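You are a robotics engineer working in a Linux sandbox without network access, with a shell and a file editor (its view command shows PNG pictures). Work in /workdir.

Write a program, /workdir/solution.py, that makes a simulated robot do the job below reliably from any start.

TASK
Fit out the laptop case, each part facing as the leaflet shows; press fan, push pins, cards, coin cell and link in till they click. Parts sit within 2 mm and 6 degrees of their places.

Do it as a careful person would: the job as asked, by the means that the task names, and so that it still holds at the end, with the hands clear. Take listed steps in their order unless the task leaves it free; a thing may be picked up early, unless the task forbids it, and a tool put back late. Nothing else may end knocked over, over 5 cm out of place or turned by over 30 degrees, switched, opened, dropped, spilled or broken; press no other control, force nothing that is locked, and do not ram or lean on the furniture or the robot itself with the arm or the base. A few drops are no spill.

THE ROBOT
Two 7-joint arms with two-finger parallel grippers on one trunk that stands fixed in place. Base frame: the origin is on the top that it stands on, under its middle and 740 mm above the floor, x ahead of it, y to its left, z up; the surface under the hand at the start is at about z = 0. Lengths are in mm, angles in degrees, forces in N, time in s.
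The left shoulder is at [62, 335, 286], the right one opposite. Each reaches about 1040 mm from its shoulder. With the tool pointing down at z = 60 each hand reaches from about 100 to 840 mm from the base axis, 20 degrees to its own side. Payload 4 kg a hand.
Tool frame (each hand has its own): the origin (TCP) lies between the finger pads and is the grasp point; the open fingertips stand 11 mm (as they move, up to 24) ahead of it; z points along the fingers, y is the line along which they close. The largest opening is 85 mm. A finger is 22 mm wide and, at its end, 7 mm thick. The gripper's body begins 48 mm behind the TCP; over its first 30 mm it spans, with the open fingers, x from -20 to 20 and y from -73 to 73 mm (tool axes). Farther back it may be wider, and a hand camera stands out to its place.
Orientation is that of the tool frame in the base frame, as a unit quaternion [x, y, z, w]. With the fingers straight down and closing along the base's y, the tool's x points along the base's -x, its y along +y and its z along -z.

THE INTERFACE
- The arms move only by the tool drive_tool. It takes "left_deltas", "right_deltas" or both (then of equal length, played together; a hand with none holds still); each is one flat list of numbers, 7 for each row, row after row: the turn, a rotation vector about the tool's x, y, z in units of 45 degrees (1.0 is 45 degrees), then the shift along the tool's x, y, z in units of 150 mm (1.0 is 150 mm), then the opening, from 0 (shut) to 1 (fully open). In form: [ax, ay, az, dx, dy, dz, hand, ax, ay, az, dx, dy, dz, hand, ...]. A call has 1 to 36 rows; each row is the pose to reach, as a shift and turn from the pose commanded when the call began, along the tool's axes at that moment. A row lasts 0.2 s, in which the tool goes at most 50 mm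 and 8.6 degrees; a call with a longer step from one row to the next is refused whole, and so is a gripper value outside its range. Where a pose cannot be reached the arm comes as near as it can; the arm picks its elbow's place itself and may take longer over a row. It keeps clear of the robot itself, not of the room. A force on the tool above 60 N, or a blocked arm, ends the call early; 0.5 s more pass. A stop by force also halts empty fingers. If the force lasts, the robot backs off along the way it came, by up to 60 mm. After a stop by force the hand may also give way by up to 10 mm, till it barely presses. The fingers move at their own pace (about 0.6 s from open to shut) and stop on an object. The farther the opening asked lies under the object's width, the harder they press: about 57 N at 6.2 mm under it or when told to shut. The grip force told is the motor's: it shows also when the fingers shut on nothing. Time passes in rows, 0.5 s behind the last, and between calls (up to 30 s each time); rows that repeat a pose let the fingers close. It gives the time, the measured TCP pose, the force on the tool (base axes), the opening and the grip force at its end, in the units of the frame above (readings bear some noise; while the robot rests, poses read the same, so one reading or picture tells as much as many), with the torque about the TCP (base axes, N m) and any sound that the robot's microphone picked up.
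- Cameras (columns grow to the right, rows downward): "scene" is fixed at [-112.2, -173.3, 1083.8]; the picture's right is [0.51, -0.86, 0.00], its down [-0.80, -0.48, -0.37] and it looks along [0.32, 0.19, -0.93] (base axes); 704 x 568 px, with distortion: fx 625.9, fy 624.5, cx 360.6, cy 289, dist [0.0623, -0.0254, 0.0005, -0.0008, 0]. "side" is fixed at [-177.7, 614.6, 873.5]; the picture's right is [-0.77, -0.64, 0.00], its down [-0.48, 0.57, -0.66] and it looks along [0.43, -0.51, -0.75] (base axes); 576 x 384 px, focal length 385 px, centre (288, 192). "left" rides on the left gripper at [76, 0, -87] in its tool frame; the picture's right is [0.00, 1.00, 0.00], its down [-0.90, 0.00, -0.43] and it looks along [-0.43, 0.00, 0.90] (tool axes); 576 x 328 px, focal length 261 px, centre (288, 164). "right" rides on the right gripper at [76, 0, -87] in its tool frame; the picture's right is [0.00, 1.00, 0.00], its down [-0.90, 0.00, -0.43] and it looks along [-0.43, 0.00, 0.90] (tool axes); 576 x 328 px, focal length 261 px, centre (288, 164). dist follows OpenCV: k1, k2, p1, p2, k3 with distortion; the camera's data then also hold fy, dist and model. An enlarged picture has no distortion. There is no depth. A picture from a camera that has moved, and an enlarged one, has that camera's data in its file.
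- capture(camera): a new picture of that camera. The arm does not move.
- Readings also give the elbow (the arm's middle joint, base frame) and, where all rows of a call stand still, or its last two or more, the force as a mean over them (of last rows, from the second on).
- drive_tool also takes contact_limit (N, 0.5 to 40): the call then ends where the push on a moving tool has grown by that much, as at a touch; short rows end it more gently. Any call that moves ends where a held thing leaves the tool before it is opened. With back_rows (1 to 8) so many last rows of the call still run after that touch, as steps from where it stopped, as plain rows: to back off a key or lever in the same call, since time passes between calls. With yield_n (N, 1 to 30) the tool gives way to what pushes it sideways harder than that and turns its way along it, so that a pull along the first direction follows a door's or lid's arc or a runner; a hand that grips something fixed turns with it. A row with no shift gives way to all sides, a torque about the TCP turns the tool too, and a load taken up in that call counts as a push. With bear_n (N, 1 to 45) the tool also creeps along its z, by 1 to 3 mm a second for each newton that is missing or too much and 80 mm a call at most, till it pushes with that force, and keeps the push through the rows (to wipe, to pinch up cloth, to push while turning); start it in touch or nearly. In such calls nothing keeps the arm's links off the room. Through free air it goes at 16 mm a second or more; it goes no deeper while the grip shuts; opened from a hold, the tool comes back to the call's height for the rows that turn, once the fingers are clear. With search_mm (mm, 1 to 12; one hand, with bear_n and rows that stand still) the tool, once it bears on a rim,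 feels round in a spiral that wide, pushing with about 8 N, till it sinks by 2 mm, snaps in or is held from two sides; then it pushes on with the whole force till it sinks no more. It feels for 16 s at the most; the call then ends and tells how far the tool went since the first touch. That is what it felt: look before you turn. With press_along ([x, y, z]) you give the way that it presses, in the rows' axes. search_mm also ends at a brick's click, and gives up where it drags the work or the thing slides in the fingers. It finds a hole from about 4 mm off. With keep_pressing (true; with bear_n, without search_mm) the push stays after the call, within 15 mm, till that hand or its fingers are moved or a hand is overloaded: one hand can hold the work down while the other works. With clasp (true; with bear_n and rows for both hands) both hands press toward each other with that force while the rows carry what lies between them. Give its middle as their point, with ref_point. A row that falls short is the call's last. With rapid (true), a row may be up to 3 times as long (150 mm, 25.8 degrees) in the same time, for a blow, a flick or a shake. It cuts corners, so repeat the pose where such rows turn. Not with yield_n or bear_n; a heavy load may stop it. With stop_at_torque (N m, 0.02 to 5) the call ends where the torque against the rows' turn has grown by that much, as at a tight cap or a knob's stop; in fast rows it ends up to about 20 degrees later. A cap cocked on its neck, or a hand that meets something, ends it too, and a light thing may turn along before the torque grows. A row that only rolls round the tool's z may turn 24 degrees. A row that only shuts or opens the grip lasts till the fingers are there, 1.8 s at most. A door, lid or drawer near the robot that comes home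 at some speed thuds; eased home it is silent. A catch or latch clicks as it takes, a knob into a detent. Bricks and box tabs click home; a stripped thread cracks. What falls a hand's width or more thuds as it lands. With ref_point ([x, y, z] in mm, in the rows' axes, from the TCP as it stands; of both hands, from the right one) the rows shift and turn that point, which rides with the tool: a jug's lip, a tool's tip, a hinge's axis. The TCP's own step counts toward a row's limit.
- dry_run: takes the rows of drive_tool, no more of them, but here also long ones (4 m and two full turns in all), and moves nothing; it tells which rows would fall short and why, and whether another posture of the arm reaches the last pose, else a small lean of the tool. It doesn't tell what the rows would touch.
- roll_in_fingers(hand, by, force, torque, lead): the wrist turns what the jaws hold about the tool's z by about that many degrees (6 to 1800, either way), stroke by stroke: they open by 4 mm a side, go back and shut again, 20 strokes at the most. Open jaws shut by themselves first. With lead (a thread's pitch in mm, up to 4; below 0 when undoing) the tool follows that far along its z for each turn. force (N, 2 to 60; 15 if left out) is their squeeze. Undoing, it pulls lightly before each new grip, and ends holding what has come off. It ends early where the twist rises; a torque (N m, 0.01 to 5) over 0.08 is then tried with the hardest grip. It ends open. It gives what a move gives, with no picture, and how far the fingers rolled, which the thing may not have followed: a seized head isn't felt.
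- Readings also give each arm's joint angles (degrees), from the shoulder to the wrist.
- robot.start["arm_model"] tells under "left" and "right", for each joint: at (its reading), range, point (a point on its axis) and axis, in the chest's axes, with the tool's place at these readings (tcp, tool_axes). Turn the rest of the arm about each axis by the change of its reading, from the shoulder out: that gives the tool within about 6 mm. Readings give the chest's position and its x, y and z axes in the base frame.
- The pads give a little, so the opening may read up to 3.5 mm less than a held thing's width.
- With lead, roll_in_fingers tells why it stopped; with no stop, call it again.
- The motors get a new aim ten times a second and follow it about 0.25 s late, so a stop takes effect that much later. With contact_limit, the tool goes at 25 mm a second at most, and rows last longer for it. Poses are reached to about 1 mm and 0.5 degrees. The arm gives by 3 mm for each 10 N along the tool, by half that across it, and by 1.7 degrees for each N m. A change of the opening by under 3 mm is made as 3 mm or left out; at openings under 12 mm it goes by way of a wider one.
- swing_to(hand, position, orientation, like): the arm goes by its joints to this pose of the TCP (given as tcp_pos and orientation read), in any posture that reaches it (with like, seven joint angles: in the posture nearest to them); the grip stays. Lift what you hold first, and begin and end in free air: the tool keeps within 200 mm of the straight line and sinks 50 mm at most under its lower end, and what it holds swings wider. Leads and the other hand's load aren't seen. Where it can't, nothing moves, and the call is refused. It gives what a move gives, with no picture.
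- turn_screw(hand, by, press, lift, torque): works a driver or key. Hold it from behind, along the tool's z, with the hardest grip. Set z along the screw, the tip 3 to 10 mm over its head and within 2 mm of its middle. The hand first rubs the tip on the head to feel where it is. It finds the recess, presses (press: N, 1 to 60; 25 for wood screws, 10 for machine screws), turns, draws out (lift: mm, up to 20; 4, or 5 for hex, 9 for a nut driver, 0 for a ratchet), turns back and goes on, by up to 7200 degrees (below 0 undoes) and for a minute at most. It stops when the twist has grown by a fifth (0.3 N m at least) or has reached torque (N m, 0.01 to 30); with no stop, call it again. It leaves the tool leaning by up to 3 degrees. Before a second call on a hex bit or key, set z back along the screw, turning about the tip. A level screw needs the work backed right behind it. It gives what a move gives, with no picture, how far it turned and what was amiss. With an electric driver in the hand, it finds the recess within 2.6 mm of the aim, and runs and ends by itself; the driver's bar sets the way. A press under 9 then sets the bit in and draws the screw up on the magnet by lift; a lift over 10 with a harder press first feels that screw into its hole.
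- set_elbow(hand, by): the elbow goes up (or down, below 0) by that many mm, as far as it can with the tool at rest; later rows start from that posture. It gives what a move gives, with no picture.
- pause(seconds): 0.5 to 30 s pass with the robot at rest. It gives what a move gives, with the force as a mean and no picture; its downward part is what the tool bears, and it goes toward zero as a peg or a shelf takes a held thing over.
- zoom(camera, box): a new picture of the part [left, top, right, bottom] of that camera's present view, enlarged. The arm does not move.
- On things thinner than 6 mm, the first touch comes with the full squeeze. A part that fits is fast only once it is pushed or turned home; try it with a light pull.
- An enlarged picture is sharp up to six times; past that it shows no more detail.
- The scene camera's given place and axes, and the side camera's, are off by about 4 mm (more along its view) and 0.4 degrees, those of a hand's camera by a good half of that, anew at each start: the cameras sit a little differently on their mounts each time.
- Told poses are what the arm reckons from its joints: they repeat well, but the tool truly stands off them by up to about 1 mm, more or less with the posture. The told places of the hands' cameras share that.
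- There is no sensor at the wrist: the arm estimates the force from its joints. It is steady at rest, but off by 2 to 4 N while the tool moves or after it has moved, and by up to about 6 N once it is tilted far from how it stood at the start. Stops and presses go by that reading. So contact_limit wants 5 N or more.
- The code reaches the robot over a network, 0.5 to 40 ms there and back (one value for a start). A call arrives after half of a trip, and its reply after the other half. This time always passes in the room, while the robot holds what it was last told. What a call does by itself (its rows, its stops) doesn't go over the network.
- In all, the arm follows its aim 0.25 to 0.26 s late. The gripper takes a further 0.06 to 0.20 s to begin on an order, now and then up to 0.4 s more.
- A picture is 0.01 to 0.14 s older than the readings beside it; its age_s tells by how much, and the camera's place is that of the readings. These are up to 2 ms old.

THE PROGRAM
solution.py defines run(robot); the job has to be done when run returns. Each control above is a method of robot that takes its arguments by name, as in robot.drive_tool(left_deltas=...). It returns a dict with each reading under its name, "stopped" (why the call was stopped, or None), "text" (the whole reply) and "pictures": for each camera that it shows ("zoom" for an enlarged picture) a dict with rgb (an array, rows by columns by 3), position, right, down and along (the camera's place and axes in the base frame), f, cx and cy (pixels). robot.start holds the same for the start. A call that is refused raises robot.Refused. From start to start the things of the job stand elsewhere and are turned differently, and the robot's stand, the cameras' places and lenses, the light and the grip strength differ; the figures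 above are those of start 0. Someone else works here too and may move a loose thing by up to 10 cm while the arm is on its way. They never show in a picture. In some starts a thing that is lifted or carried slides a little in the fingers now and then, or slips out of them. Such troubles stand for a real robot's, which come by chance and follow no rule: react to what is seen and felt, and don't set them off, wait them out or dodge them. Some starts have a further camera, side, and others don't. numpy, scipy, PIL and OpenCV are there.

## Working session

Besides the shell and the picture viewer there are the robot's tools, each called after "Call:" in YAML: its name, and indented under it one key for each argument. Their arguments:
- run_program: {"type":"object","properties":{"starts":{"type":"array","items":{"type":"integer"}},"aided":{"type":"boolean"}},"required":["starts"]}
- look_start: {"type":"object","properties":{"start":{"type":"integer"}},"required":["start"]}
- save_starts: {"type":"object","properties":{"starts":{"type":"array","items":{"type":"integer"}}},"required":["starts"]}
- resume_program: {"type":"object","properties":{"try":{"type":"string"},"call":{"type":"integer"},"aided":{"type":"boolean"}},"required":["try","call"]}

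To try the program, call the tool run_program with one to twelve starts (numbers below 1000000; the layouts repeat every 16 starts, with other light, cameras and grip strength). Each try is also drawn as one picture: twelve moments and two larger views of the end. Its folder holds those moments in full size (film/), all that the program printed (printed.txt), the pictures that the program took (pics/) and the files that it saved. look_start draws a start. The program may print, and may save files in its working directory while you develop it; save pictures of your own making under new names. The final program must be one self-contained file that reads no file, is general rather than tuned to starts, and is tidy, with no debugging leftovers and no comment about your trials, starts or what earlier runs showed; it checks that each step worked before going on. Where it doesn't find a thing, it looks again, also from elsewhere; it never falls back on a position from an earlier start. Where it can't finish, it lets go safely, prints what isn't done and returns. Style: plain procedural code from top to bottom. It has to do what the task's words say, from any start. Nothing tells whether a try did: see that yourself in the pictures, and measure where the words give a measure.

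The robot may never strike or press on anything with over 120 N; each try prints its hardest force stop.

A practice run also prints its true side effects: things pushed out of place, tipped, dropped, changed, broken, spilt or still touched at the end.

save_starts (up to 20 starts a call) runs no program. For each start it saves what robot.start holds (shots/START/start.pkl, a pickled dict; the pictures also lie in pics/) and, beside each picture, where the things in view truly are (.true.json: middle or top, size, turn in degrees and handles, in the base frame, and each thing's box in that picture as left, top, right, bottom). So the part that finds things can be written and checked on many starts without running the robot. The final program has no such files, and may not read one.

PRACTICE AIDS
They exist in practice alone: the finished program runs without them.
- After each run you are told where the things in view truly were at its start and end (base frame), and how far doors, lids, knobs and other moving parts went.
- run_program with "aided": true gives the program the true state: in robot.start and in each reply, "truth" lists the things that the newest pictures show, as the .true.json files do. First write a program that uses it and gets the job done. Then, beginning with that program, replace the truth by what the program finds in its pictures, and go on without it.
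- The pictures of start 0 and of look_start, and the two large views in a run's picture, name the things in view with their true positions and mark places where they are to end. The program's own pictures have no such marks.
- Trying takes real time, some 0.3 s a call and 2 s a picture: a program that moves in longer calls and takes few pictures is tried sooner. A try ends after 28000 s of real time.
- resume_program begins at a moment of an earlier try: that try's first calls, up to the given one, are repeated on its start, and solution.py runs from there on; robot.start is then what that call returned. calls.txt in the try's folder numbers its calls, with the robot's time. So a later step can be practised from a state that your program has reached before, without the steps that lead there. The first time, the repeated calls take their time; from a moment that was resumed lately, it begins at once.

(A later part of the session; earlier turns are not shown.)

```bash
cd /workdir; cat src/e_find.py src/f_plan.py
```

```text
# ---------------------------------------------------------------- finding things

# The ranges of brightness, of red against green and of blue against green that each colour takes.
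TINTS = dict(black=((0, -0.1, -0.1), (0.6, 0.1, 0.1)), dark=((0, -0.15, -0.1), (0.9, 0.15, 0.12)),
             white=((0.5, -0.08, -0.12), (2, 0.08, 0.06)), metal=((0.2, -0.08, -0.08), (2, 0.1, 0.08)),
             green=((0, -1, -1), (1.1, -0.06, -0.06)), blue=((0, -1, 0.04), (1.1, 0, 1)), red=((0, 0.1, -0.1), (1.1, 1, 0.1)),
             orange=((0, 0.1, -1), (1.1, 1, -0.06)), yellow=((0.3, -0.2, -1), (1.3, 0.3, -0.05)))
ALIKE_AFTER = dict(speaker=180, touchpad=180, link=180, coin=90)
TRAY, PAD = 6.0, 13.0
PIXELS = np.dstack(np.meshgrid(np.arange(576.0), np.arange(328.0)))


def rays(view, uv):
    return np.concatenate([(uv - view['c']) / view['f'], np.ones_like(uv[..., :1])], -1) @ view['T'][:3, :3].T


def ground(view, uv, z):
    """Where the pixels' rays meet the level z."""
    eye, along = view['T'][:3, 3], rays(view, np.asarray(uv, float))
    return eye + along * (z - eye[2]) / np.minimum(along[..., 2:], -0.05)


def tint(view, rgb):
    r, g, b = np.moveaxis(rgb / S['white'][view['hand']], -1, 0)
    bright = (r + g + b) / 3
    return np.stack([bright, (r - g) / (bright + 0.2), (b - g) / (bright + 0.2)], -1)


def floor_level(view, uv):
    """How high the ground is at these pixels, going by its colour: the green mat, a pale tray or something else."""
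    bright, red, blue = np.moveaxis(tint(view, sample(view['rgb'], uv)), -1, 0)
    mat = (red < -0.09) & (blue > red) & (blue < 0.03) & (bright < 0.65)
    return np.where(inside(view, uv), np.where(mat, 0, np.where(red < 0.09, TRAY, PAD)), np.inf)


def changes(old, new):
    """The surroundings of all that differs between two pictures from the same place, as a mask."""
    before, square = sample(old['rgb'], project(old, ground(new, PIXELS, 12))), np.ones((3, 3))
    before *= np.median((new['rgb'] + 1) / (before + 1))
    excess = np.maximum(cv2.erode(before, square) - new['rgb'], new['rgb'] - cv2.dilate(before, square))
    differs = ((excess - 0.06 * before).max(2) > 4 + 4 * new['grain']) & inside(new, PIXELS)
    return cv2.dilate(np.float32(cv2.blur(np.float32(differs), (5, 5)) > 0.2), np.ones((9, 9)))


def colour_match(shape, T, view):
    """How well the picture's colours agree with those of a shape at this pose, from 0 to 1."""
    outline, eye = project(view, apply(T, shape['points'])), view['T'][:3, 3]
    uv = np.mgrid[0:1:24j, 0:1:24j].reshape(2, -1).T * np.ptp(outline, axis=0) + outline.min(0)
    beyond = eye + rays(view, uv) * 1.3 * norm(T[:3, 3] - eye)
    enter, leave = crossings(shape, apply(inv(T), beyond), apply(inv(T), eye))
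    names = np.array([s['colour'] for s in shape['solids']])[np.where(enter < leave, leave, 0).argmax(1)]
    hit, seen = (enter < leave).any(1) & inside(view, uv), tint(view, sample(view['rgb'], uv[None])[0])
    total, weights = 0.0, 1e-9
    for name in set(names[hit]) & set(TINTS):
        these = seen[hit & (names == name)]
        miss = (these - np.clip(these, *TINTS[name])) / (0.12, 0.04, 0.04)
        total, weights = total + np.exp(-(miss ** 2).sum(1)).sum(), weights + len(these)
    return total / weights


def plan_view(view, z, pitch, area):
    """The picture's edge directions on the level z as seen from above, and the x and y of its first cell."""
    corners = ground(view, [(0, 0), (576, 0), (0, 328), (576, 328)], z)[:, :2]
    low, high = np.maximum(corners.min(0), area[0]), np.minimum(corners.max(0), area[1])
    if (high - low).min() < 8 * pitch:
        return None, low
    x, y = np.meshgrid(np.arange(low[0], high[0], pitch), np.arange(low[1], high[1], pitch))
    uv = project(view, np.stack([x, y, np.full_like(x, z)], -1))
    blur = max(0.4 * pitch * view['f'] / (view['T'][2, 3] - z), 0.3)
    top = sample(cv2.GaussianBlur(view['rgb'], (0, 0), blur), uv)
    gx, gy = (cv2.Sobel(top, cv2.CV_32F, *axis) / 8 for axis in ((1, 0), (0, 1)))
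    field = np.stack([(gx * gx - gy * gy).mean(2), (2 * gx * gy).mean(2)], -1)
    field *= inside(view, uv)[..., None] / (norm(field, axis=2, keepdims=True) + (view['grain'] + 1.5) ** 2)
    field *= sample(view['changed'], uv)[..., None]
    return cv2.GaussianBlur(np.float32(field), (0, 0), 0.7), low


def stances(name):
    """The ways in which a thing rests on the level z = 0, each with the angle after which it looks the same."""
    if name == 'pin':
        return [(shift(-2, 0, 5.5), 360), (shift(0, 0, 8) @ ry(90), 1)]
    return [(raised(np.eye(4), 3 * (name == 'sink')), ALIKE_AFTER.get(name, 360))]


def matches(name, view, area, z, pitch, most, yaws=None):
    """The best places for a shape's outline in a picture: (score, pose), were its top at the level z."""
    shape, found = SHAPES[name], []
    field, low = plan_view(view, z, pitch, area)
    if field is None:
        return []
    for stance, period in stances(name):
        eye = apply(inv(stance), (0.0, 0.0, 3000.0))
        points, along = edge_points(shape, eye, pitch * 0.7)
        shown = ~hidden(shape, np.eye(4), points, eye)
        points, along = apply(stance, points[shown]), along[shown] @ stance[:3, :3].T
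        radius = norm(points[:, :2], axis=1).max() / pitch
        half = int(radius) + 2
        padded = cv2.copyMakeBorder(field, half, half, half, half, cv2.BORDER_CONSTANT)
        best, best_yaw = np.zeros(field.shape[:2]), np.zeros(field.shape[:2])
        for yaw in np.arange(0, period, min(150 / radius, 20)) if yaws is None else yaws:
            cell = np.round(apply(rz(yaw), points)[:, :2] / pitch).astype(int) + half
            angle = 2 * (np.arctan2(along[:, 1], along[:, 0]) + np.radians(yaw + 90))
            pattern = np.zeros((2 * half + 1, 2 * half + 1, 2), np.float32)
            np.add.at(pattern, (cell[:, 1], cell[:, 0]), np.c_[np.cos(angle), np.sin(angle)] / len(cell))
            score = cv2.matchTemplate(padded, pattern, cv2.TM_CCORR)
            best, best_yaw = np.maximum(best, score), np.where(score > best, yaw, best_yaw)
        rows, columns = np.nonzero((best == cv2.dilate(best, np.ones((9, 9)))) & (best > 0.15))
        for k in np.argsort(-best[rows, columns])[:most]:
            r, c = rows[k], columns[k]
            place = shift(*(low + np.array([c, r]) * pitch), z - np.median(points[:, 2]))
            found.append((best[r, c], place @ rz(best_yaw[r, c]) @ stance))
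    return sorted(found, key=lambda match: -match[0])


def lowest(name, T):
    return apply(T, SHAPES[name]['points'])[:, 2].min()


def slid(T, view, z):
    """A pose moved along the camera's ray until its origin has risen by z."""
    along = T[:3, 3] - view['T'][:3, 3]
    return shift(*(along * z / along[2])) @ T


def looseness(name, mm, tilt):
    """The spread for a fit: a pin may not roll, since nothing shows it."""
    return (*mm, 0.01, tilt, 10) if name == 'pin' else (*mm, tilt, tilt, 6)


def likeness(name, T, views, shares):
    return float(np.mean([share * colour_match(SHAPES[name], T, view) for view, share in zip(views, shares)]))


def size_of(name):
    return np.ptp(SHAPES[name]['points'], axis=0).max()


def overlap(name, T, other, U):
    """How much of the smaller of two parts the other one covers, seen from above."""
    outlines = [cv2.convexHull(np.float32(apply(pose, SHAPES[part]['points'])[:, :2])) for part, pose in ((name, T), (other, U))]
    return cv2.intersectConvexConvex(*outlines)[0] / min(map(cv2.contourArea, outlines))


def sightings(name, views, area, wanted, tilt):
    """Where a part may lie in these pictures, best first: (score, pose, picture)."""
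    rough = []
    for view in views:
        pitch = max(min(size_of(name) / 32, 3), 0.9 * view['T'][2, 3] / view['f'], 0.6)
        rough += [(score, T, view) for score, T in matches(name, view, area, 14, pitch, 12) if wanted(T) and not any(
            hidden(shape, pose, raised(T, 3)[None, :3, 3], view['T'][:3, 3])[0]
            for shape, pose in ((SHAPES['leaflet'], S['leaflet']), (SHAPES['stand'], np.eye(4)), view['blockers'][0]))]
    rough = [(score * (0.15 + colour_match(SHAPES[name], T, view)), T, view) for score, T, view in rough]
    found = []
    for _, T, view in sorted(rough, key=lambda match: -match[0])[:14]:
        fits = [fit(SHAPES[name], slid(T, view, z - lowest(name, T)), [view], looseness(name, (4, 4, 4), tilt), 2)
                for z in (0, PAD)]
        T, shares = max(fits, key=lambda result: result[1][0])
        whole = inside(view, project(view, apply(T, edge_points(SHAPES[name], apply(inv(T), view['T'][:3, 3]), 1)[0]))).mean()
        found.append((likeness(name, T, [view], shares) * min(whole + 0.15, 1), T, view))
    found.sort(key=lambda match: -match[0])
    return [one for k, one in enumerate(found) if all(overlap(name, one[1], name, other[1]) < 0.1 for other in found[:k])]


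def to_hole(point, view):
    """The way from a point on the heat sink to the dark round hole near it; none if the fingers or the held pin hide it."""
    ways = level(np.mgrid[-10:10.1:0.25, -10:10.1:0.25].reshape(2, -1).T, 0)
    radius = norm(ways, axis=1).reshape(81, 81)
    covered = [hidden(shape, T, point + ways, view['T'][:3, 3]) for shape, T in (view['blockers'][0], view['blockers'][-1])]
    shown = cv2.erode(np.float32(~np.any(covered, axis=0)).reshape(81, 81), np.ones((3, 3)))
    bright, means = np.log(sample(view['rgb'], project(view, point + ways).reshape(81, 81, 2)).mean(2) + 8), []
    for patch in (radius < 2.3, (radius > 2.8) & (radius < 3.8)):
        seen, total = (cv2.filter2D(image, -1, np.float32(patch / patch.sum())) for image in (shown, bright * shown))
        means.append(np.where(seen > 0.4, total / (seen + 1e-6), np.nan))
    contrast = np.nan_to_num(means[1] - means[0]) * (radius < 6)
    return ways[contrast.argmax()] * (contrast.max() > 0.9)


def find_case(views):
    rough = [(*match, view) for view in views for match in matches('case', view, S['bench'], 12, 2.5, 2, np.arange(-104, -75, 2))]
    fits = [fit(SHAPES['case'], slid(T, view, -T[2, 3]), [view], (6, 6, 0.05, 0.01, 0.01, 2), 3) for _, T, view in rough]
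    return max(((shares[0], T) for T, shares in fits), key=lambda result: result[0], default=(0, None))


def find_leaflet(views):
    """Seeks the pose behind the case at which the leaflet's outline has paper inside it and none outside."""
    def outline(grow):
        along = np.linspace(0.05, 0.95, 12)
        return apply(rx(59.3), [(424 * t - 212, -grow, 0) for t in along] + [(u * (212 + grow), 298 * t, 0) for t in along for u in (-1, 1)])

    def contrast(poses, view):
        pale = []
        for grow in (-5, 5):
            uv = project(view, outline(grow) @ poses[:, :3, :3].transpose(0, 2, 1) + poses[:, None, :3, 3])
            pale.append(np.where(inside(view, uv), np.minimum(sample(view['rgb'], uv).min(-1) / S['white'][view['hand']].min(), 0.6), np.nan))
        return np.nansum(pale[0] - pale[1], axis=1)

    poses = np.array([S['case'] @ shift(x, y, 0) @ rz(yaw)
                      for x in range(-150, 151, 6) for y in range(125, 290, 5) for yaw in range(-18, 19, 3)])
    score = sum(contrast(poses, view) for view in views)
    return score.max(), poses[score.argmax()]


# ---------------------------------------------------------------- choosing a grip

# The leaflet's steps: the part, its seat in the case and whether it is pressed.
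STEPS = [('speaker', (-134, -65, 11), False), ('speaker', (134, -65, 11), False),
         ('hinge', (-122, 88.5, 11), False), ('hinge', (122, 88.5, 11), False),
         ('port', (125, 29, 12.7), False), ('touchpad', (0, -65, 11), False), ('fan', (-124.05, 19, 11), True),
         ('sink', (-58, 61, 17), False), ('pin', (-58, 84, 19), True), ('pin', (-58, 38, 19), True),
         ('memory', (18, 75, 15.3), True), ('memory', (18, 29, 15.3), True), ('coin', (-62, -5, 15.5), True),
         ('storage', (8, -11, 15.3), True), ('link', (96, 9, 16.5), True), ('radio', (118, 40.2, 16.4), True),
         ('battery', (0, -65, 14.3), False)]

# Where a part may be held, the best hold first: the closing line's angle from its y, the width, the place of
# the fingertips, how much higher they may stay, and how far the hold may slide along the part.
HOLDS = dict(speaker=[(90, 21.9, (0, 0, 2), 3.5, 12)],
             hinge=[(90, 39.7, (0, 5, 0), 4, 0), (0, 18.7, (0, 4, 1), 2.5, 0)],
             port=[(90, 44, (0, 0, -1), 1.7, 24)],
             touchpad=[(0, 40, (0, 0, -1), 1.7, 24)],
             fan=[(axis, 52, (0, 0, 2), 4, 12) for axis in (0, 90)],
             sink=[(0, 10, (-28, 0, 1.5), 2, 0), (0, 15.8, (-55, 0, -3), 3, 0)],
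             memory=[(0, 30, (0, 0, -1), 1.7, 20), (90, 68, (0, 0, -1), 1.7, 6)],
             coin=[(axis, 19.8, (0, 0, -1.6), 2.2, 4) for axis in (0, 90, 45, 135)],
             storage=[(0, 22, (0, 0, -1), 1.7, 24), (90, 80.1, (0, 0, -1), 1.7, 0)],
             link=[(0, 13.9, (0, 0, -0.2), 2, 12), (90, 44, (0, 0, -0.2), 2, 0)],
             radio=[(90, 22.1, (0, 0, -0.9), 1.6, 6), (0, 30, (0, 0, -0.9), 1.6, 6)],
             battery=[(0, 53.6, (0, 0, 1), 2.5, 30)])
TILTS = (0, 8, -8, 15, -15, 22, -22, 30, -30, 36, -36, 43, -43)
OPEN_BY = 8.0
LET_GO = 3.0


def home(k):
    name, place, _ = STEPS[k]
    return shift(*place) @ ry(-90 * (name == 'pin'))


def corner_at(corner, yaw, tilt, width):
    """The tool's pose that puts the fingertips' lower corner at this point."""
    return shift(*corner) @ pointing(yaw, tilt) @ shift(np.copysign(11, tilt), 0, -tip_z(width))


def grips(name, T):
    """The ways to hold a part that lies at T, the best first. grip is the tool's pose in the part's frame;
    a grip that is not true serves only to lay the part down elsewhere. A kind that has failed costs more."""
    found = pin_grips(T) if name == 'pin' else []
    for n, (axis, width, place, spare, play) in enumerate(HOLDS.get(name, [])):
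        roll = climb((T @ rz(axis))[2, 1])
        for skew in {0, roll * (abs(roll) > 3)}:
            base = shift(*place) @ rz(axis) @ rx(-skew) @ shift(0, 0, -width / 2 * np.sin(np.radians(abs(skew))))
            span = width * np.cos(np.radians(skew)) + 1.6 * np.sin(np.radians(abs(skew)))
            for slide, tilt, flip in product({play * share for share in (-1, -0.5, -0.25, 0, 0.25, 0.5, 1)}, TILTS, (0, 180)):
                a, depth = np.radians(abs(tilt) + 0.01), spare + 0.6
                back = np.copysign(min(22 * np.cos(a), depth / np.tan(a)) - depth * np.tan(a), tilt) / 2
                back *= 0.3 if name == 'coin' and tilt else 1
                G = base @ shift(slide, 0, 0) @ rz(flip) @ corner_at((-back, 0, 0), 0, tilt, span)
                found.append(dict(cost=0.8 * n + abs(tilt) / 8 + abs(slide) / 5 + abs(skew) / 4, grip=G, width=span,
                                  spare=spare, true=not skew, kind=(n, round(slide / 16), not skew)))
    for way in found:
        way['cost'] += 4 * S['missed'].count(way['kind'])
    return sorted(found, key=lambda way: way['cost'])


def pin_grips(T):
    """A lying pin is taken nearly square to the fingers with its shaft standing out past their side, so that the hand
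    can turn over and set it in; else by its head, its shaft or its ends, to be laid where there is room for that.
    One that stands on its shaft is taken from above, and one that stands on its head aslant, to be laid down."""
    def way(cost, G, width, spare, kind, true=False):
        return dict(cost=cost, grip=G, width=width, spare=spare, true=true, kind=kind)

    def over(tilt, z, width):
        return corner_at((-np.copysign(11 - abs(tilt) / 4, tilt), 0, z), 0, tilt, width)

    if T[2, 0] >= 0.6:
        return [way(0, ry(90) @ rz(yaw) @ over(0, 2, 11), 11, 2.8, yaw % 180 // 60, True) for yaw in range(0, 360, 30)]
    if T[2, 0] <= -0.6:
        return [way(abs(abs(tilt) - 45) / 10 + 2 * (width < 11), ry(-90) @ rz(yaw) @ corner_at((-tilt / 45, 0, z), 0, tilt, width),
                    width, spare, (width, yaw % 180 // 60))
                for yaw, tilt, (width, z, spare) in product(range(0, 360, 30), (45, -45, 35, -35, 55, -55), ((11, -7.5, 2), (4.1, 0.6, 1.2)))]
    found = [way(0, corner_at((20.3, 0, -5.2), 0, -10, 11), 11, 1.2, 'square', True)]
    for tilt, flip, slide in product(TILTS, (0, 180), (0, 7, -7)):
        cost = 0.1 + abs(tilt) / 8 + abs(slide) / 8
        found.append(way(cost, shift(4 + slide, 0, 0) @ rz(flip) @ over(tilt, -5, 11), 11, 2.8, ('head', slide)))
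        found.append(way(cost + 2, shift(1.1, slide, 0) @ rz(flip + 90) @ over(tilt, -3, 13.8), 13.8, 1.8, ('ends', slide)))
    for tilt, flip in product((0.01, 8), (0, 180)):
        G = shift(-1 - tilt / 8, 0, -2.4) @ rz(flip) @ corner_at((0, 0, 0), 0, tilt if flip else -tilt, 4.1)
        found.append(way(2.5 + tilt / 8, G, 4.1, 1.7, 'shaft'))
    return found


def seat_poses(k, G):
    """The poses in the case's frame at which a part held so is let in. A pin leans a little to keep the hand's body off the case."""
    name, place, _ = STEPS[k]
    if name != 'pin':
        return [home(k)]
    slant = max(21 + climb(G[0, 2]), 0)
    return [shift(*place) @ rz(yaw) @ shift(0, 0, -4.5) @ ry(slant - 90) @ shift(4.5, 0, 0) for yaw in range(0, 360, 15)]


def finger_points(width, spread):
    """Points on the fingers' ends, in the tool's frame, while they open by so much from this width."""
    ends = [(x, 0) for x in np.linspace(-11.4, 11.4, 13)] + [(x, -z) for x in (-11.4, 11.4) for z in (2.5, 5, 9)]
    return np.array([(x, side * (w / 2 + y), tip_z(w) + z) for x, z in ends for side in (-1, 1)
                     for w, y in ((width, 0.3), (width, 2), (width, 4.2), (width, 6.6), (min(width + spread, 85), 7))])


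def headroom(T, width, spread, things, most=9.0):
    """How far the tool has to stay above this pose for the fingers to keep off these things."""
    points = apply(T, finger_points(width, spread))
    near = [(shape, pose) for shape, pose in things if distances(shape, pose, points.mean(0)[None])[0] < width / 2 + 30]
    for rise in np.arange(0, most, 0.3):
        if all(distances(shape, pose, points + (0, 0, rise)).min() > 0.05 for shape, pose in near):
            return rise
    return np.inf


def load_of(name, G):
    """The corners of a box around a held part, in the tool's frame."""
    points = SHAPES[name]['points']
    return apply(inv(G), list(product(*np.c_[points.min(0), points.max(0)])))


def workable(hand, T, width, load=NOTHING, room=0.0):
    """Whether the hand can work at this pose and come to it from above."""
    return reachable(hand, (T, raised(T, 45)), width, load, room)


def ground_under(thing, points):
    """How high the ground is under points beside a part. A part on its pad has the tray around it."""
    low = lowest(thing['name'], thing['T'])
    if low > 10 or within_case(thing['T']):
        return np.full(len(points), min(low, TRAY))
    levels, spots = [], points * (1, 1, 0) + (0, 0, 3)
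    for view in thing['views']:
        covered = [hidden(shape, T, spots + (*offset, 0), view['T'][:3, 3]) for offset in circle(0, 0, 1.3, 4)
                   for shape, T in ((SHAPES[thing['name']], raised(thing['T'], 1)), view['blockers'][0])]
        levels.append(np.where(np.any(covered, axis=0), np.inf, floor_level(view, project(view, spots)[None])[0]))
    levels = np.min(levels + [np.full(len(points), np.inf)], axis=0)
    return np.where((levels > low + 3) & (levels < np.inf), levels, low)


def pick_rise(thing, way, spread):
    """How far a grip has to be raised to keep the fingers off all else. What the part rests on may be touched,
    so the case counts as lying no higher than the part's lowest point allows."""
    name, T = thing['name'], thing['T']
    points = apply(T @ way['grip'], finger_points(way['width'], spread))
    rise = max((ground_under(thing, points) - points[:, 2]).max(), 0)
    others = [(SHAPES[other['name']], other['T']) for other in S['things']
              if other['score'] > 0.55 and norm(other['T'][:2, 3] - T[:2, 3]) > 9]
    sunk = max(distances(SHAPES['case'], S['case'], apply(T, SHAPES[name]['points'])).min(), -1.5)
    others += [(shape, raised(S['case'] @ U, min(sunk, 0))) for shape, U in in_case()]
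    return rise + headroom(raised(T @ way['grip'], rise), way['width'], spread, others, way['spare'] - rise)


def stretch(hand, T):
    """A small cost for working near either end of the arm's reach."""
    return ((norm(apply(T, (0, 0, -310)) - shoulder(hand)) - 480) / 250) ** 4


def looked_from(thing, hand, pose):
    """Whether the last close look at a part was taken by this hand, from above about this pose."""
    if not thing['looks'] or thing['looks'][-1][0] != hand:
        return False
    d = gap(thing['looks'][-1][1], pose)
    return norm(d[:3]) < 32 and norm(d[3:]) < 25


def lifts(thing, way):
    """The hands that can take a part with this grip, each with the grip as it then is. Where there is little room,
    the fingers open less. A grip that needs one more look costs the more, the more looks there have been."""
    pose = thing['T'] @ way['grip']
    costs = {hand: way['cost'] + stretch(hand, pose) + min(len(thing['looks']), 3) * (not looked_from(thing, hand, pose))
             for hand in SIDE if workable(hand, pose, way['width'] + OPEN_BY)}
    for spread in (OPEN_BY, LET_GO + 0.5) if costs else ():
        rise = pick_rise(thing, way, spread)
        if rise < np.inf:
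            return [dict(way, hand=hand, rise=rise, spread=spread, grip=inv(thing['T']) @ raised(pose, rise),
                         cost=cost + rise + (OPEN_BY - spread) / 2) for hand, cost in costs.items()]
    return []


def way_in(k, hand, G, width, source):
    """The best pose at the seat for a part held so, for a hand that comes from a pose: (cost, pose in the case's frame)."""
    found, before = [(np.inf, None)], posture(hand, source) if source is not None else None
    for seat in seat_poses(k, G):
        T = S['case'] @ seat @ G
        if workable(hand, T, width, load_of(STEPS[k][0], G)):
            far = 0 if before is None else sweep(before, posture(hand, T)) / 200
            cramped = 1 - workable(hand, T, width, room=15)
            rise = headroom(seat @ G, width, LET_GO, in_case(), 6)
            found.append((rise / 2 + max(rise - 3, 0) + stretch(hand, T) + far + cramped, seat))
    return min(found, key=lambda way: way[0])


def direct_plan(k, thing):
    """The best way for one hand to take a part to its seat, or None."""
    best = dict(cost=12)
    for way in grips(thing['name'], thing['T']):
        if way['cost'] >= best['cost'] - 0.6:
            break
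        for lift in lifts(thing, way) if way['true'] else []:
            extra, seat = way_in(k, lift['hand'], lift['grip'], lift['width'], thing['T'] @ lift['grip'])
            if lift['cost'] + extra < best['cost']:
                best = dict(lift, cost=lift['cost'] + extra, seat=seat)
    return best if 'seat' in best else None


def detour(spots, source):
    """What the way from a point to the case costs by way of these spots. Behind the robot's stand there is little room."""
    return norm(spots - S['case'][:3, 3], axis=1) + 0.6 * norm(spots - source, axis=1) + 5 * np.maximum(60 - spots[:, 0], 0)


def free_spots(radius, source):
    """Places on the bare mat with this much room around them, those on the shortest way from a point to the case first."""
    x, y = np.meshgrid(np.arange(*S['bench'][:, 0], 4), np.arange(*S['bench'][:, 1], 4))
    P = np.stack([x, y, 0 * x], -1)
    bare = cv2.medianBlur(np.uint8(np.any([floor_level(view, project(view, P)) == 0 for view in S['views']], axis=0)), 5)
    for thing in S['things']:
        bare[norm(P[..., :2] - thing['T'][:2, 3], axis=-1) < norm(SHAPES[thing['name']]['points'], axis=1).max()] = 0
    room = cv2.distanceTransform(np.pad(bare, 1), cv2.DIST_L2, 5)[1:-1, 1:-1] * 4
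    spots = P[::6, ::6][room[::6, ::6] > radius]
    return spots[np.argsort(detour(spots, source))]


def put_pose(name, rest, G, width):
    """The tool's pose that lays a part held so on the mat, with its closing line level. A pin that was
    taken standing is let go with its shaft still a little raised."""
    if name == 'pin':
        rest = rest @ ry(np.clip(climb(G[0, 2]) - 20, 0, 20)) @ rx(np.degrees(np.arctan2(-G[1, 2], -G[2, 2])))
    T = rest @ G
    level_out = frame(turn(unit(np.cross(T[:3, 1], (0, 0, 1))), -climb(T[2, 1])))
    T = shift(*rest[:3, 3]) @ level_out @ shift(*-rest[:3, 3]) @ T
    return raised(T, 0.3 - apply(T, np.r_[finger_points(width, LET_GO), apply(inv(G), SHAPES[name]['points'])])[:, 2].min())


def staging_plan(k, ways_up, source):
    """A way to lay a part, held in one of these ways, on the mat where it can be taken anew for its seat, or None."""
    name = STEPS[k][0]
    stance = stances(name)[0][0]
    stance = stance @ ry(4.5) @ shift(0, 0, -1.2) if name == 'sink' else stance
    onward = [(way, hand) for way in [way for way in grips(name, stance) if way['true']][:24] for hand in SIDE
              if way_in(k, hand, way['grip'], way['width'], None)[0] < np.inf]
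    for room, spot in product((30, 0), free_spots(norm(SHAPES[name]['points'], axis=1).max() + 30, source) if ways_up else []):
        found = []
        for yaw in range(0, 360, 45):
            rest = shift(*spot) @ rz(yaw) @ stance
            later = next((way['cost'] + stretch(hand, rest @ way['grip']) for way, hand in onward if stretch(hand, rest @ way['grip']) < 0.4
                          and workable(hand, rest @ way['grip'], way['width'] + OPEN_BY, room=room)), None)
            for lift in ways_up if later is not None else []:
                T = put_pose(name, rest, lift['grip'], lift['width'])
                if workable(lift['hand'], T, lift['width'], load_of(name, lift['grip']), room):
                    found.append(dict(lift, cost=10 + lift['cost'] + later + stretch(lift['hand'], T), rest=rest))
                    break
        if found:
            return min(found, key=lambda plan: plan['cost'])
    return None


def plan_for(k, thing):
    """How to take a part: straight to its seat if one grip serves, else to the mat. None if no grip does."""
    ways_up = (lift for way in grips(thing['name'], thing['T']) for lift in lifts(thing, way))
    return direct_plan(k, thing) or staging_plan(k, sorted(islice(ways_up, 16), key=lambda lift: lift['cost']), thing['T'][:3, 3])


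def tidied(name, T):
    """Of the poses that look the same, the one nearest to the case's turn; a pin's is the one with its y level."""
    if name == 'pin':
        y = unit(np.cross((0, 0, 1), T[:3, 0])) if abs(T[2, 0]) < 0.999 else T[:3, 1]
        return frame(np.c_[T[:3, 0], y, np.cross(T[:3, 0], y)], T[:3, 3])
    period = ALIKE_AFTER.get(name, 360)
    return T @ rz(-period * round(heading((inv(S['case']) @ T)[:, 0]) / period))
```

```bash
cd /workdir; cat src/g_look.py src/i_run.py
```

```text
# ---------------------------------------------------------------- looking about

def vantage(point, height, jitter=0.0, thrift=0.0):
    """A hand and a pose from which its camera sees a point from above, clear of the fingers.
    The nearer hand is taken; a parked one counts as farther by thrift."""
    hands = sorted(SIDE, key=lambda hand: norm(point[:2] - shoulder(hand)[:2]) + thrift * S['idle'][hand])
    offsets = np.vstack([(0, 0)] + [circle(0, 0, height * r, 8) for r in (0.14, 0.28, 0.44)]) + S['random'].normal(0, jitter, 2)
    for offset in offsets:
        eye = np.array([*(point[:2] + offset), height])
        z = unit(point - eye)
        for hand in hands:
            for yaw in (0, 180, 90, -90):
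                x = unit(np.cross(z, apply(rz(yaw), (1, 0, 0))))
                T = frame(np.c_[x, np.cross(z, x), z], eye) @ rx(-13) @ inv(CAMERA)
                if reachable(hand, [T], 85, room=15):
                    return hand, T
    raise Failed('there is nowhere to look from')


def overview(hand, T):
    travel(hand, T)
    if opening(hand) < 80:
        set_fingers(hand, 85)
    return dict(zoom(hand, (288, 100), 165), pose=T)


def calibrate(hand):
    """Finds how the camera truly sits on the hand, from how it sees its own fingers."""
    S['fix'][hand], errors, tips = np.eye(4), [], shift(0, 0, 12)
    starts = [shift(0.8 * u, y, 0.6 * u) for u in np.arange(-8, 9, 2) for y in np.arange(-8, 9, 2)]
    for width in (50, 42, 34, 26, 38, 46, 30, 20):
        set_fingers(hand, width)
        pads = model(finger_solids(opening(hand))[:4])
        pads['edges'] = pads['edges'][pads['edges'][:, [2, 5]].max(1) > tip_z(opening(hand)) - 30]
        view = dict(look(hand, apply(tool(hand), pads['points']), 8), blockers=[])
        fits = [fit(pads, view['tool'] @ start, [view], (3, 3, 4, 0.3, 0.3, 0.4), 1.5, view['tool']) for start in starts]
        T, shares = max(fits, key=lambda result: result[1][0])
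        if shares[0] > 0.68:
            errors.append(gap(view['tool'] @ tips, T @ tips))
            starts = [inv(view['tool']) @ T]
        if len(errors) == 5:
            break
    if not errors:
        raise Failed(f'the {hand} camera does not show its fingers')
    S['fix'][hand] = inv(CAMERA) @ tips @ inv(nudge(np.median(errors, axis=0))) @ inv(tips) @ CAMERA
    set_fingers(hand, 85)


def survey(jitter=0.0):
    """Takes pictures of the whole bench from above."""
    low, high = S['bench']
    places = [vantage(np.array([*(low + (high - low) * (u, v)), 0]), 500, jitter) for v in (0.81, 0.5, 0.19) for u in (0.2, 0.5, 0.8)]
    return [overview(hand, T) for hand, T in sorted(places, key=lambda place: place[0])]


def set_up():
    """Parks both arms, checks the cameras and finds the case, the bench around it and the leaflet."""
    for hand in SIDE:
        move(hand, raised(aim(hand), max(400 - tool(hand)[2, 3], 0)))
    for hand in sorted(SIDE, key=lambda hand: -SIDE[hand] * tool(hand)[1, 3]):
        swing(hand, parking(hand), posture(hand, parking(hand)))
    set_bench(S['bench'])
    for y in (150, -150):
        hand, T = vantage(np.array([290.0, y, 0]), 600)
        travel(hand, T)
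        calibrate(hand)
        S['views'].append(zoom(hand, (288, 164), 288))
        pixels = S['views'][-1]['rgb'][:200].reshape(-1, 3)
        S['white'][hand] = np.median(pixels[pixels.min(1) > np.percentile(pixels.min(1), 88)], axis=0)
    share, S['case'] = find_case(S['views'])
    if share < 0.6:
        S['views'] = survey()
        share, S['case'] = find_case(S['views'])
    if share < 0.6:
        raise Failed('the case was not found')
    set_bench(S['case'][:2, 3] + np.array([(-390, -650), (410, 650)]))
    S['leaflet'] = find_leaflet(S['views'])[1]
    S['views'] = survey()
    S['leaflet'] = find_leaflet(S['views'])[1]
    for name in sorted({step[0] for step in STEPS}, key=lambda name: -size_of(name)):
        seek(name, S['views'], S['bench'], False)


def missing(name):
    return sum(step[0] == name and k not in S['placed'] for k, step in enumerate(STEPS))


def over_case(points):
    return (np.abs(apply(inv(S['case']), points)[..., :2]) < (174, 120)).all(-1)


def within_case(T):
    return over_case(T[:3, 3])


def unclaimed(name, T, case_too):
    """Whether a pose is on the bench and clear of the parts that are known already, and of the case unless that is searched too."""
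    if (np.abs(T[:2, 3] - S['bench'].mean(0)) > np.ptp(S['bench'], axis=0) / 2 - 10).any() or (within_case(T) and not case_too):
        return False
    if any(STEPS[k][0] == name and norm((S['case'] @ U)[:2, 3] - T[:2, 3]) < 8 for k, U in S['placed'].items()):
        return False
    return all(distances(SHAPES[thing['name']], thing['T'], np.array([[*T[:2, 3], thing['T'][2, 3] + 1]]))[0] > 3
               for thing in S['things'] if thing['name'] == name or (thing['score'] > 0.6 and not case_too))


def seek(name, views, area, lost):
    """Notes the likeliest places of the parts of this name that are still unknown, and a few more where the part is
    small or was lost. A lost one may lie aslant, or in the case."""
    wanted = missing(name) - sum(thing['name'] == name and thing['score'] > 0.6 for thing in S['things'])
    found = sightings(name, views, area, lambda T: unclaimed(name, T, lost), 10 if lost or name == 'sink' else 1.5)
    for score, T, view in found[:max(wanted + 3 * (lost or size_of(name) < 25), 0)]:
        score *= 0.7 ** sum(other == name and norm(T[:2, 3] - place) < 10 for other, place in S['doubted'])
        if score > (0.25 if lost else 0.4):
            note(name, T, score, [view])


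def note(name, T, score, views=()):
    """Notes where a part lies, and the pictures that show it there."""
    eye = views[-1]['T'] if views else raised(T, 200)
    S['things'].append(dict(name=name, T=tidied(name, T), score=score, views=views, eye=eye, looks=[]))


def forget(thing):
    S['things'] = [other for other in S['things'] if other is not thing]


def all_known(name):
    """Whether as many parts of this name are known for sure as are still to be fitted."""
    return sum(thing['name'] == name and thing['score'] > 0.8 for thing in S['things']) >= missing(name)


def search(name, point):
    """Looks for a lost part wherever something has changed since the earlier pictures, beginning near a point.
    Only the newest picture of the case tells what has changed in it."""
    def remoteness(old):
        return norm(ground(old, (288, 164), 0)[:2] - point[:2]) - 1000 * (old is S['before'] and over_case(point))

    def likely():
        return sum(thing['name'] == name and thing['score'] > 0.5 for thing in S['things'])

    S['things'] = [thing for thing in S['things'] if thing['name'] != name or thing['score'] > 0.6]
    known = likely()
    for old in sorted(S['views'] + [S['before']], key=remoteness):
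        view = overview(old['hand'], old['pose'])
        view['changed'] = changes(old, view) * np.float32((old is S['before']) | ~over_case(ground(view, PIXELS, 12)))
        seek(name, [view], S['bench'], True)
        if likely() > known:
            return


def two_views(hand, pose, points, width):
    """Two close pictures of these points from well apart, with the tool turned as in this pose."""
    def serves(T):
        camera = dict(T=T @ CAMERA, f=261.4, c=np.array([288, 164]))
        apart = unit(camera['T'][:3, 3] - middle) @ unit((last @ CAMERA)[:3, 3] - middle) < np.cos(np.radians(13))
        return (apart and (np.abs(project(camera, middle) - (288, 130)) < (200, 105)).all()
                and not hidden(model(finger_solids(wide)), T, middle[None], camera['T'][:3, 3])[0] and reachable(hand, (T, last), wide)
                and room_for(hand, arm_balls(hand, posture(hand, T), 85)) > 6)

    last, middle, wide = raised(pose, 45), points.mean(0), min(width + 36, 85)
    offsets = [(-65, 0, 75), (-30, 55, 75), (-30, -55, 75), (-45, 0, 95), (0, 55, 60), (0, -55, 60), (45, 0, 60), (-35, 0, 45),
               (0, 40, 45), (0, -40, 45), (70, 0, 100), (0, 0, 130)]
    firsts = (shift(*apply(rz(heading(pose[:, 1]) + 90), offset)) @ pose for offset in offsets)
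    first = next(filter(serves, firsts), None)
    if first is None:
        S['barred'].append((hand, pose))
        raise Failed('there is no second view')
    travel(hand, first)
    set_fingers(hand, wide)
    views = [look(hand, points, 22)]
    if move(hand, last):
        raise Failed('stopped while looking')
    return views + [look(hand, points, 22)]


def right_way_round(name, score, T, views):
    """Where a fit is not beyond doubt, tries the part turned about its middle as well: (likeness, pose)."""
    points, found = SHAPES[name]['points'], [(score, T)]
    middle = (points.min(0) + points.max(0)) / 2
    turns = () if score > 0.8 or name in (*ALIKE_AFTER, 'pin') else (90, 180, 270) if name == 'fan' else (180,)
    for angle, aside in product(turns, [(0, 0), *circle(0, 0, 3, 4)]):
        start = T @ shift(*middle + (*aside, 0)) @ rz(angle) @ shift(*-middle)
        U, shares = fit(SHAPES[name], start, views, looseness(name, (4, 4, 4), 6), 1.8)
        found.append((likeness(name, U, views, shares), U))
    return max(found, key=lambda result: result[0])


def locate(name, T, seen_in, views):
    """Fits a part that lies about at T to two close pictures, trying it level first: (likeness, pose)."""
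    shape = SHAPES[name]
    outline = apply(T, shape['points'])[:, :2]
    area = outline.min(0) - 20, outline.max(0) + 20
    found = matches(name, views[1], area, 12, np.clip(size_of(name) / 45, 0.45, 2.5), 2)
    guesses = [(T, seen_in)] + [(U, views[1]) for _, U in found[:3 if name == 'pin' else 1]]
    best = (0.0, T)
    for slant in (0, 7, 15, 24, 35):
        for (guess, view), way in product(guesses, range(0, 360 if slant else 1, 45 if slant > 10 else 90)):
            aslant = shift(*guess[:3, 3]) @ rz(heading(guess[:, 0]) + way) @ rx(slant) @ rz(-heading(guess[:, 0]) - way) @ frame(guess[:3, :3])
            for z in (None, 0, TRAY, PAD, 19):
                start = aslant if z is None else slid(aslant, view, z - lowest(name, aslant))
                U, shares = fit(shape, start, views, looseness(name, (4, 4, 4), 6), 1.8)
                best = max(best, (likeness(name, U, views, shares), U), key=lambda result: result[0])
                if best[0] > 0.8 and name != 'pin':
                    return best
        if best[0] > 0.68 or best[0] < 0.15:
            break
    return right_way_round(name, *best, views)


def possible(name, T):
    """Whether a loose part can lie so: it is not sunk into the case or a fitted part, and is not itself a fitted part."""
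    T = inv(S['case']) @ T
    points = apply(T, np.r_[SHAPES[name]['points'], [body['points'].mean(0) for body in SHAPES[name]['solids']]])
    if ((np.abs(points[:, :2]) < (156, 103)).all(1) & (points[:, 2] < FLOOR - 3.5)).any():
        return False
    return not any(distances(SHAPES[STEPS[k][0]], U, points).min() < -3
                   or (STEPS[k][0] == name and overlap(name, T, name, U) > 0.3 and T[2, 3] < U[2, 3] + 2.5) for k, U in S['placed'].items())


def examine(thing, hand, pose, width):
    """Looks closely at a part, from above the pose at which it is to be taken. If one that was plain to see is gone, looks around."""
    name = thing['name']
    views = two_views(hand, pose, apply(thing['T'], SHAPES[name]['points']), width)
    score, T = locate(name, thing['T'], dict(T=thing['eye']), views)
    if score < (0.4 if name == 'pin' else 0.5) or not possible(name, T):
        forget(thing)
        S['doubted'].append((name, thing['T'][:2, 3]))
        if thing['score'] > 0.7 and not all_known(name):
            search(name, thing['T'][:3, 3])
        return
    T = tidied(name, fit(SHAPES[name], T, views, looseness(name, (3, 3, 3), 6), 0.6)[0])
    if name == 'pin' and T[2, 0] < -0.94:
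        T = fit(SHAPES[name], shift(*T[:3, 3]) @ ry(90), views, (3, 3, 3, 0.01, 0.01, 0.01), 1.2)[0]
    elif np.sin(np.radians(lean(T))) * size_of(name) < 3 and T[2, 2] > 0:
        T = shift(*T[:3, 3]) @ rz(heading(T[:, 0]))
    over = lowest(name, T) - max(z for z in (-np.inf, 0, TRAY, PAD) if z < lowest(name, T))
    if 0.6 < over < 3 and not within_case(T):
        T = slid(T, views[1], 0.6 - over)
    thing.update(T=T, score=1 + score, views=views, eye=views[1]['T'], looks=thing['looks'] + [(hand, pose)])
    S['things'] = [other for other in S['things'] if other is thing or overlap(name, T, other['name'], other['T']) < 0.1
                   or other['score'] > (thing['score'] if other['name'] == name else 0.75)]


# ---------------------------------------------------------------- the job

def tried(action, times):
    """Does something, over again if it fails. Tells whether it worked."""
    for _ in range(times):
        try:
            action()
            return True
        except Failed as failure:
            print('trying again:', failure)
    return False


def do_step(k, seated=False):
    """Fits one part, mending what goes wrong on the way; a part that is in already is first looked at."""
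    def attempt():
        nonlocal seated
        if seated:
            seated = False
            return settle(k, home(k))
        recover(k)
        fit_part(k)

    def picture_case():
        S['before'] = overview(*vantage(S['case'][:3, 3], 370, thrift=1000))

    S['placed'].pop(k, None)
    S.update(clicked=k in S['latched'], barred=[], missed=[], doubted=[])
    if not (tried(picture_case, 3) and tried(attempt, 10)):
        return False
    S['placed'][k] = home(k)
    if S['clicked']:
        S['latched'].add(k)
    return True


def astray():
    """The steps whose parts do not show in their seats in pictures of the whole case. The battery hides the touchpad."""
    doubtful = [k for k, step in enumerate(STEPS) if step[0] != 'touchpad']
    for x in (-80, 80):
        view = overview(*vantage(apply(S['case'], (x, 0, 15)), 290))
        case = case_in([view])
        for k in list(doubtful):
            name = STEPS[k][0]
            T, shares = fit(SHAPES[name], case @ home(k), [view], looseness(name, (2, 2, 0.3), 0.5), 1.5)
            if likeness(name, T, [view], shares) > 0.48 and offsets(k, inv(case) @ T)[0] < 1.8:
                doubtful.remove(k)
    return doubtful


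def fit_out():
    """Goes through the leaflet and then looks the whole work over. Gives the steps that are not done."""
    if not tried(set_up, 3):
        return list(range(len(STEPS)))
    for k in range(len(STEPS)):
        if not do_step(k):
            tried(lambda: put_away(k), 3)
            return list(range(k, len(STEPS)))
    doubtful = []
    tried(lambda: doubtful.extend(astray()), 3)
    return [k for k in doubtful if not do_step(k, seated=True)]


def run(robot):
    wake(robot)
    undone = fit_out()
    for hand in SIDE:
        tried(lambda: S['idle'][hand] or park(hand), 2)
    for k, (name, _, pressed) in enumerate(STEPS):
        if k in undone:
            print(f'not done: part {k + 1}, the {name}')
        elif pressed and k not in S['latched']:
            print(f'not sure: part {k + 1}, the {name}, sits in its place, but no click was heard')
    if not undone:
        print('all parts are in')
```

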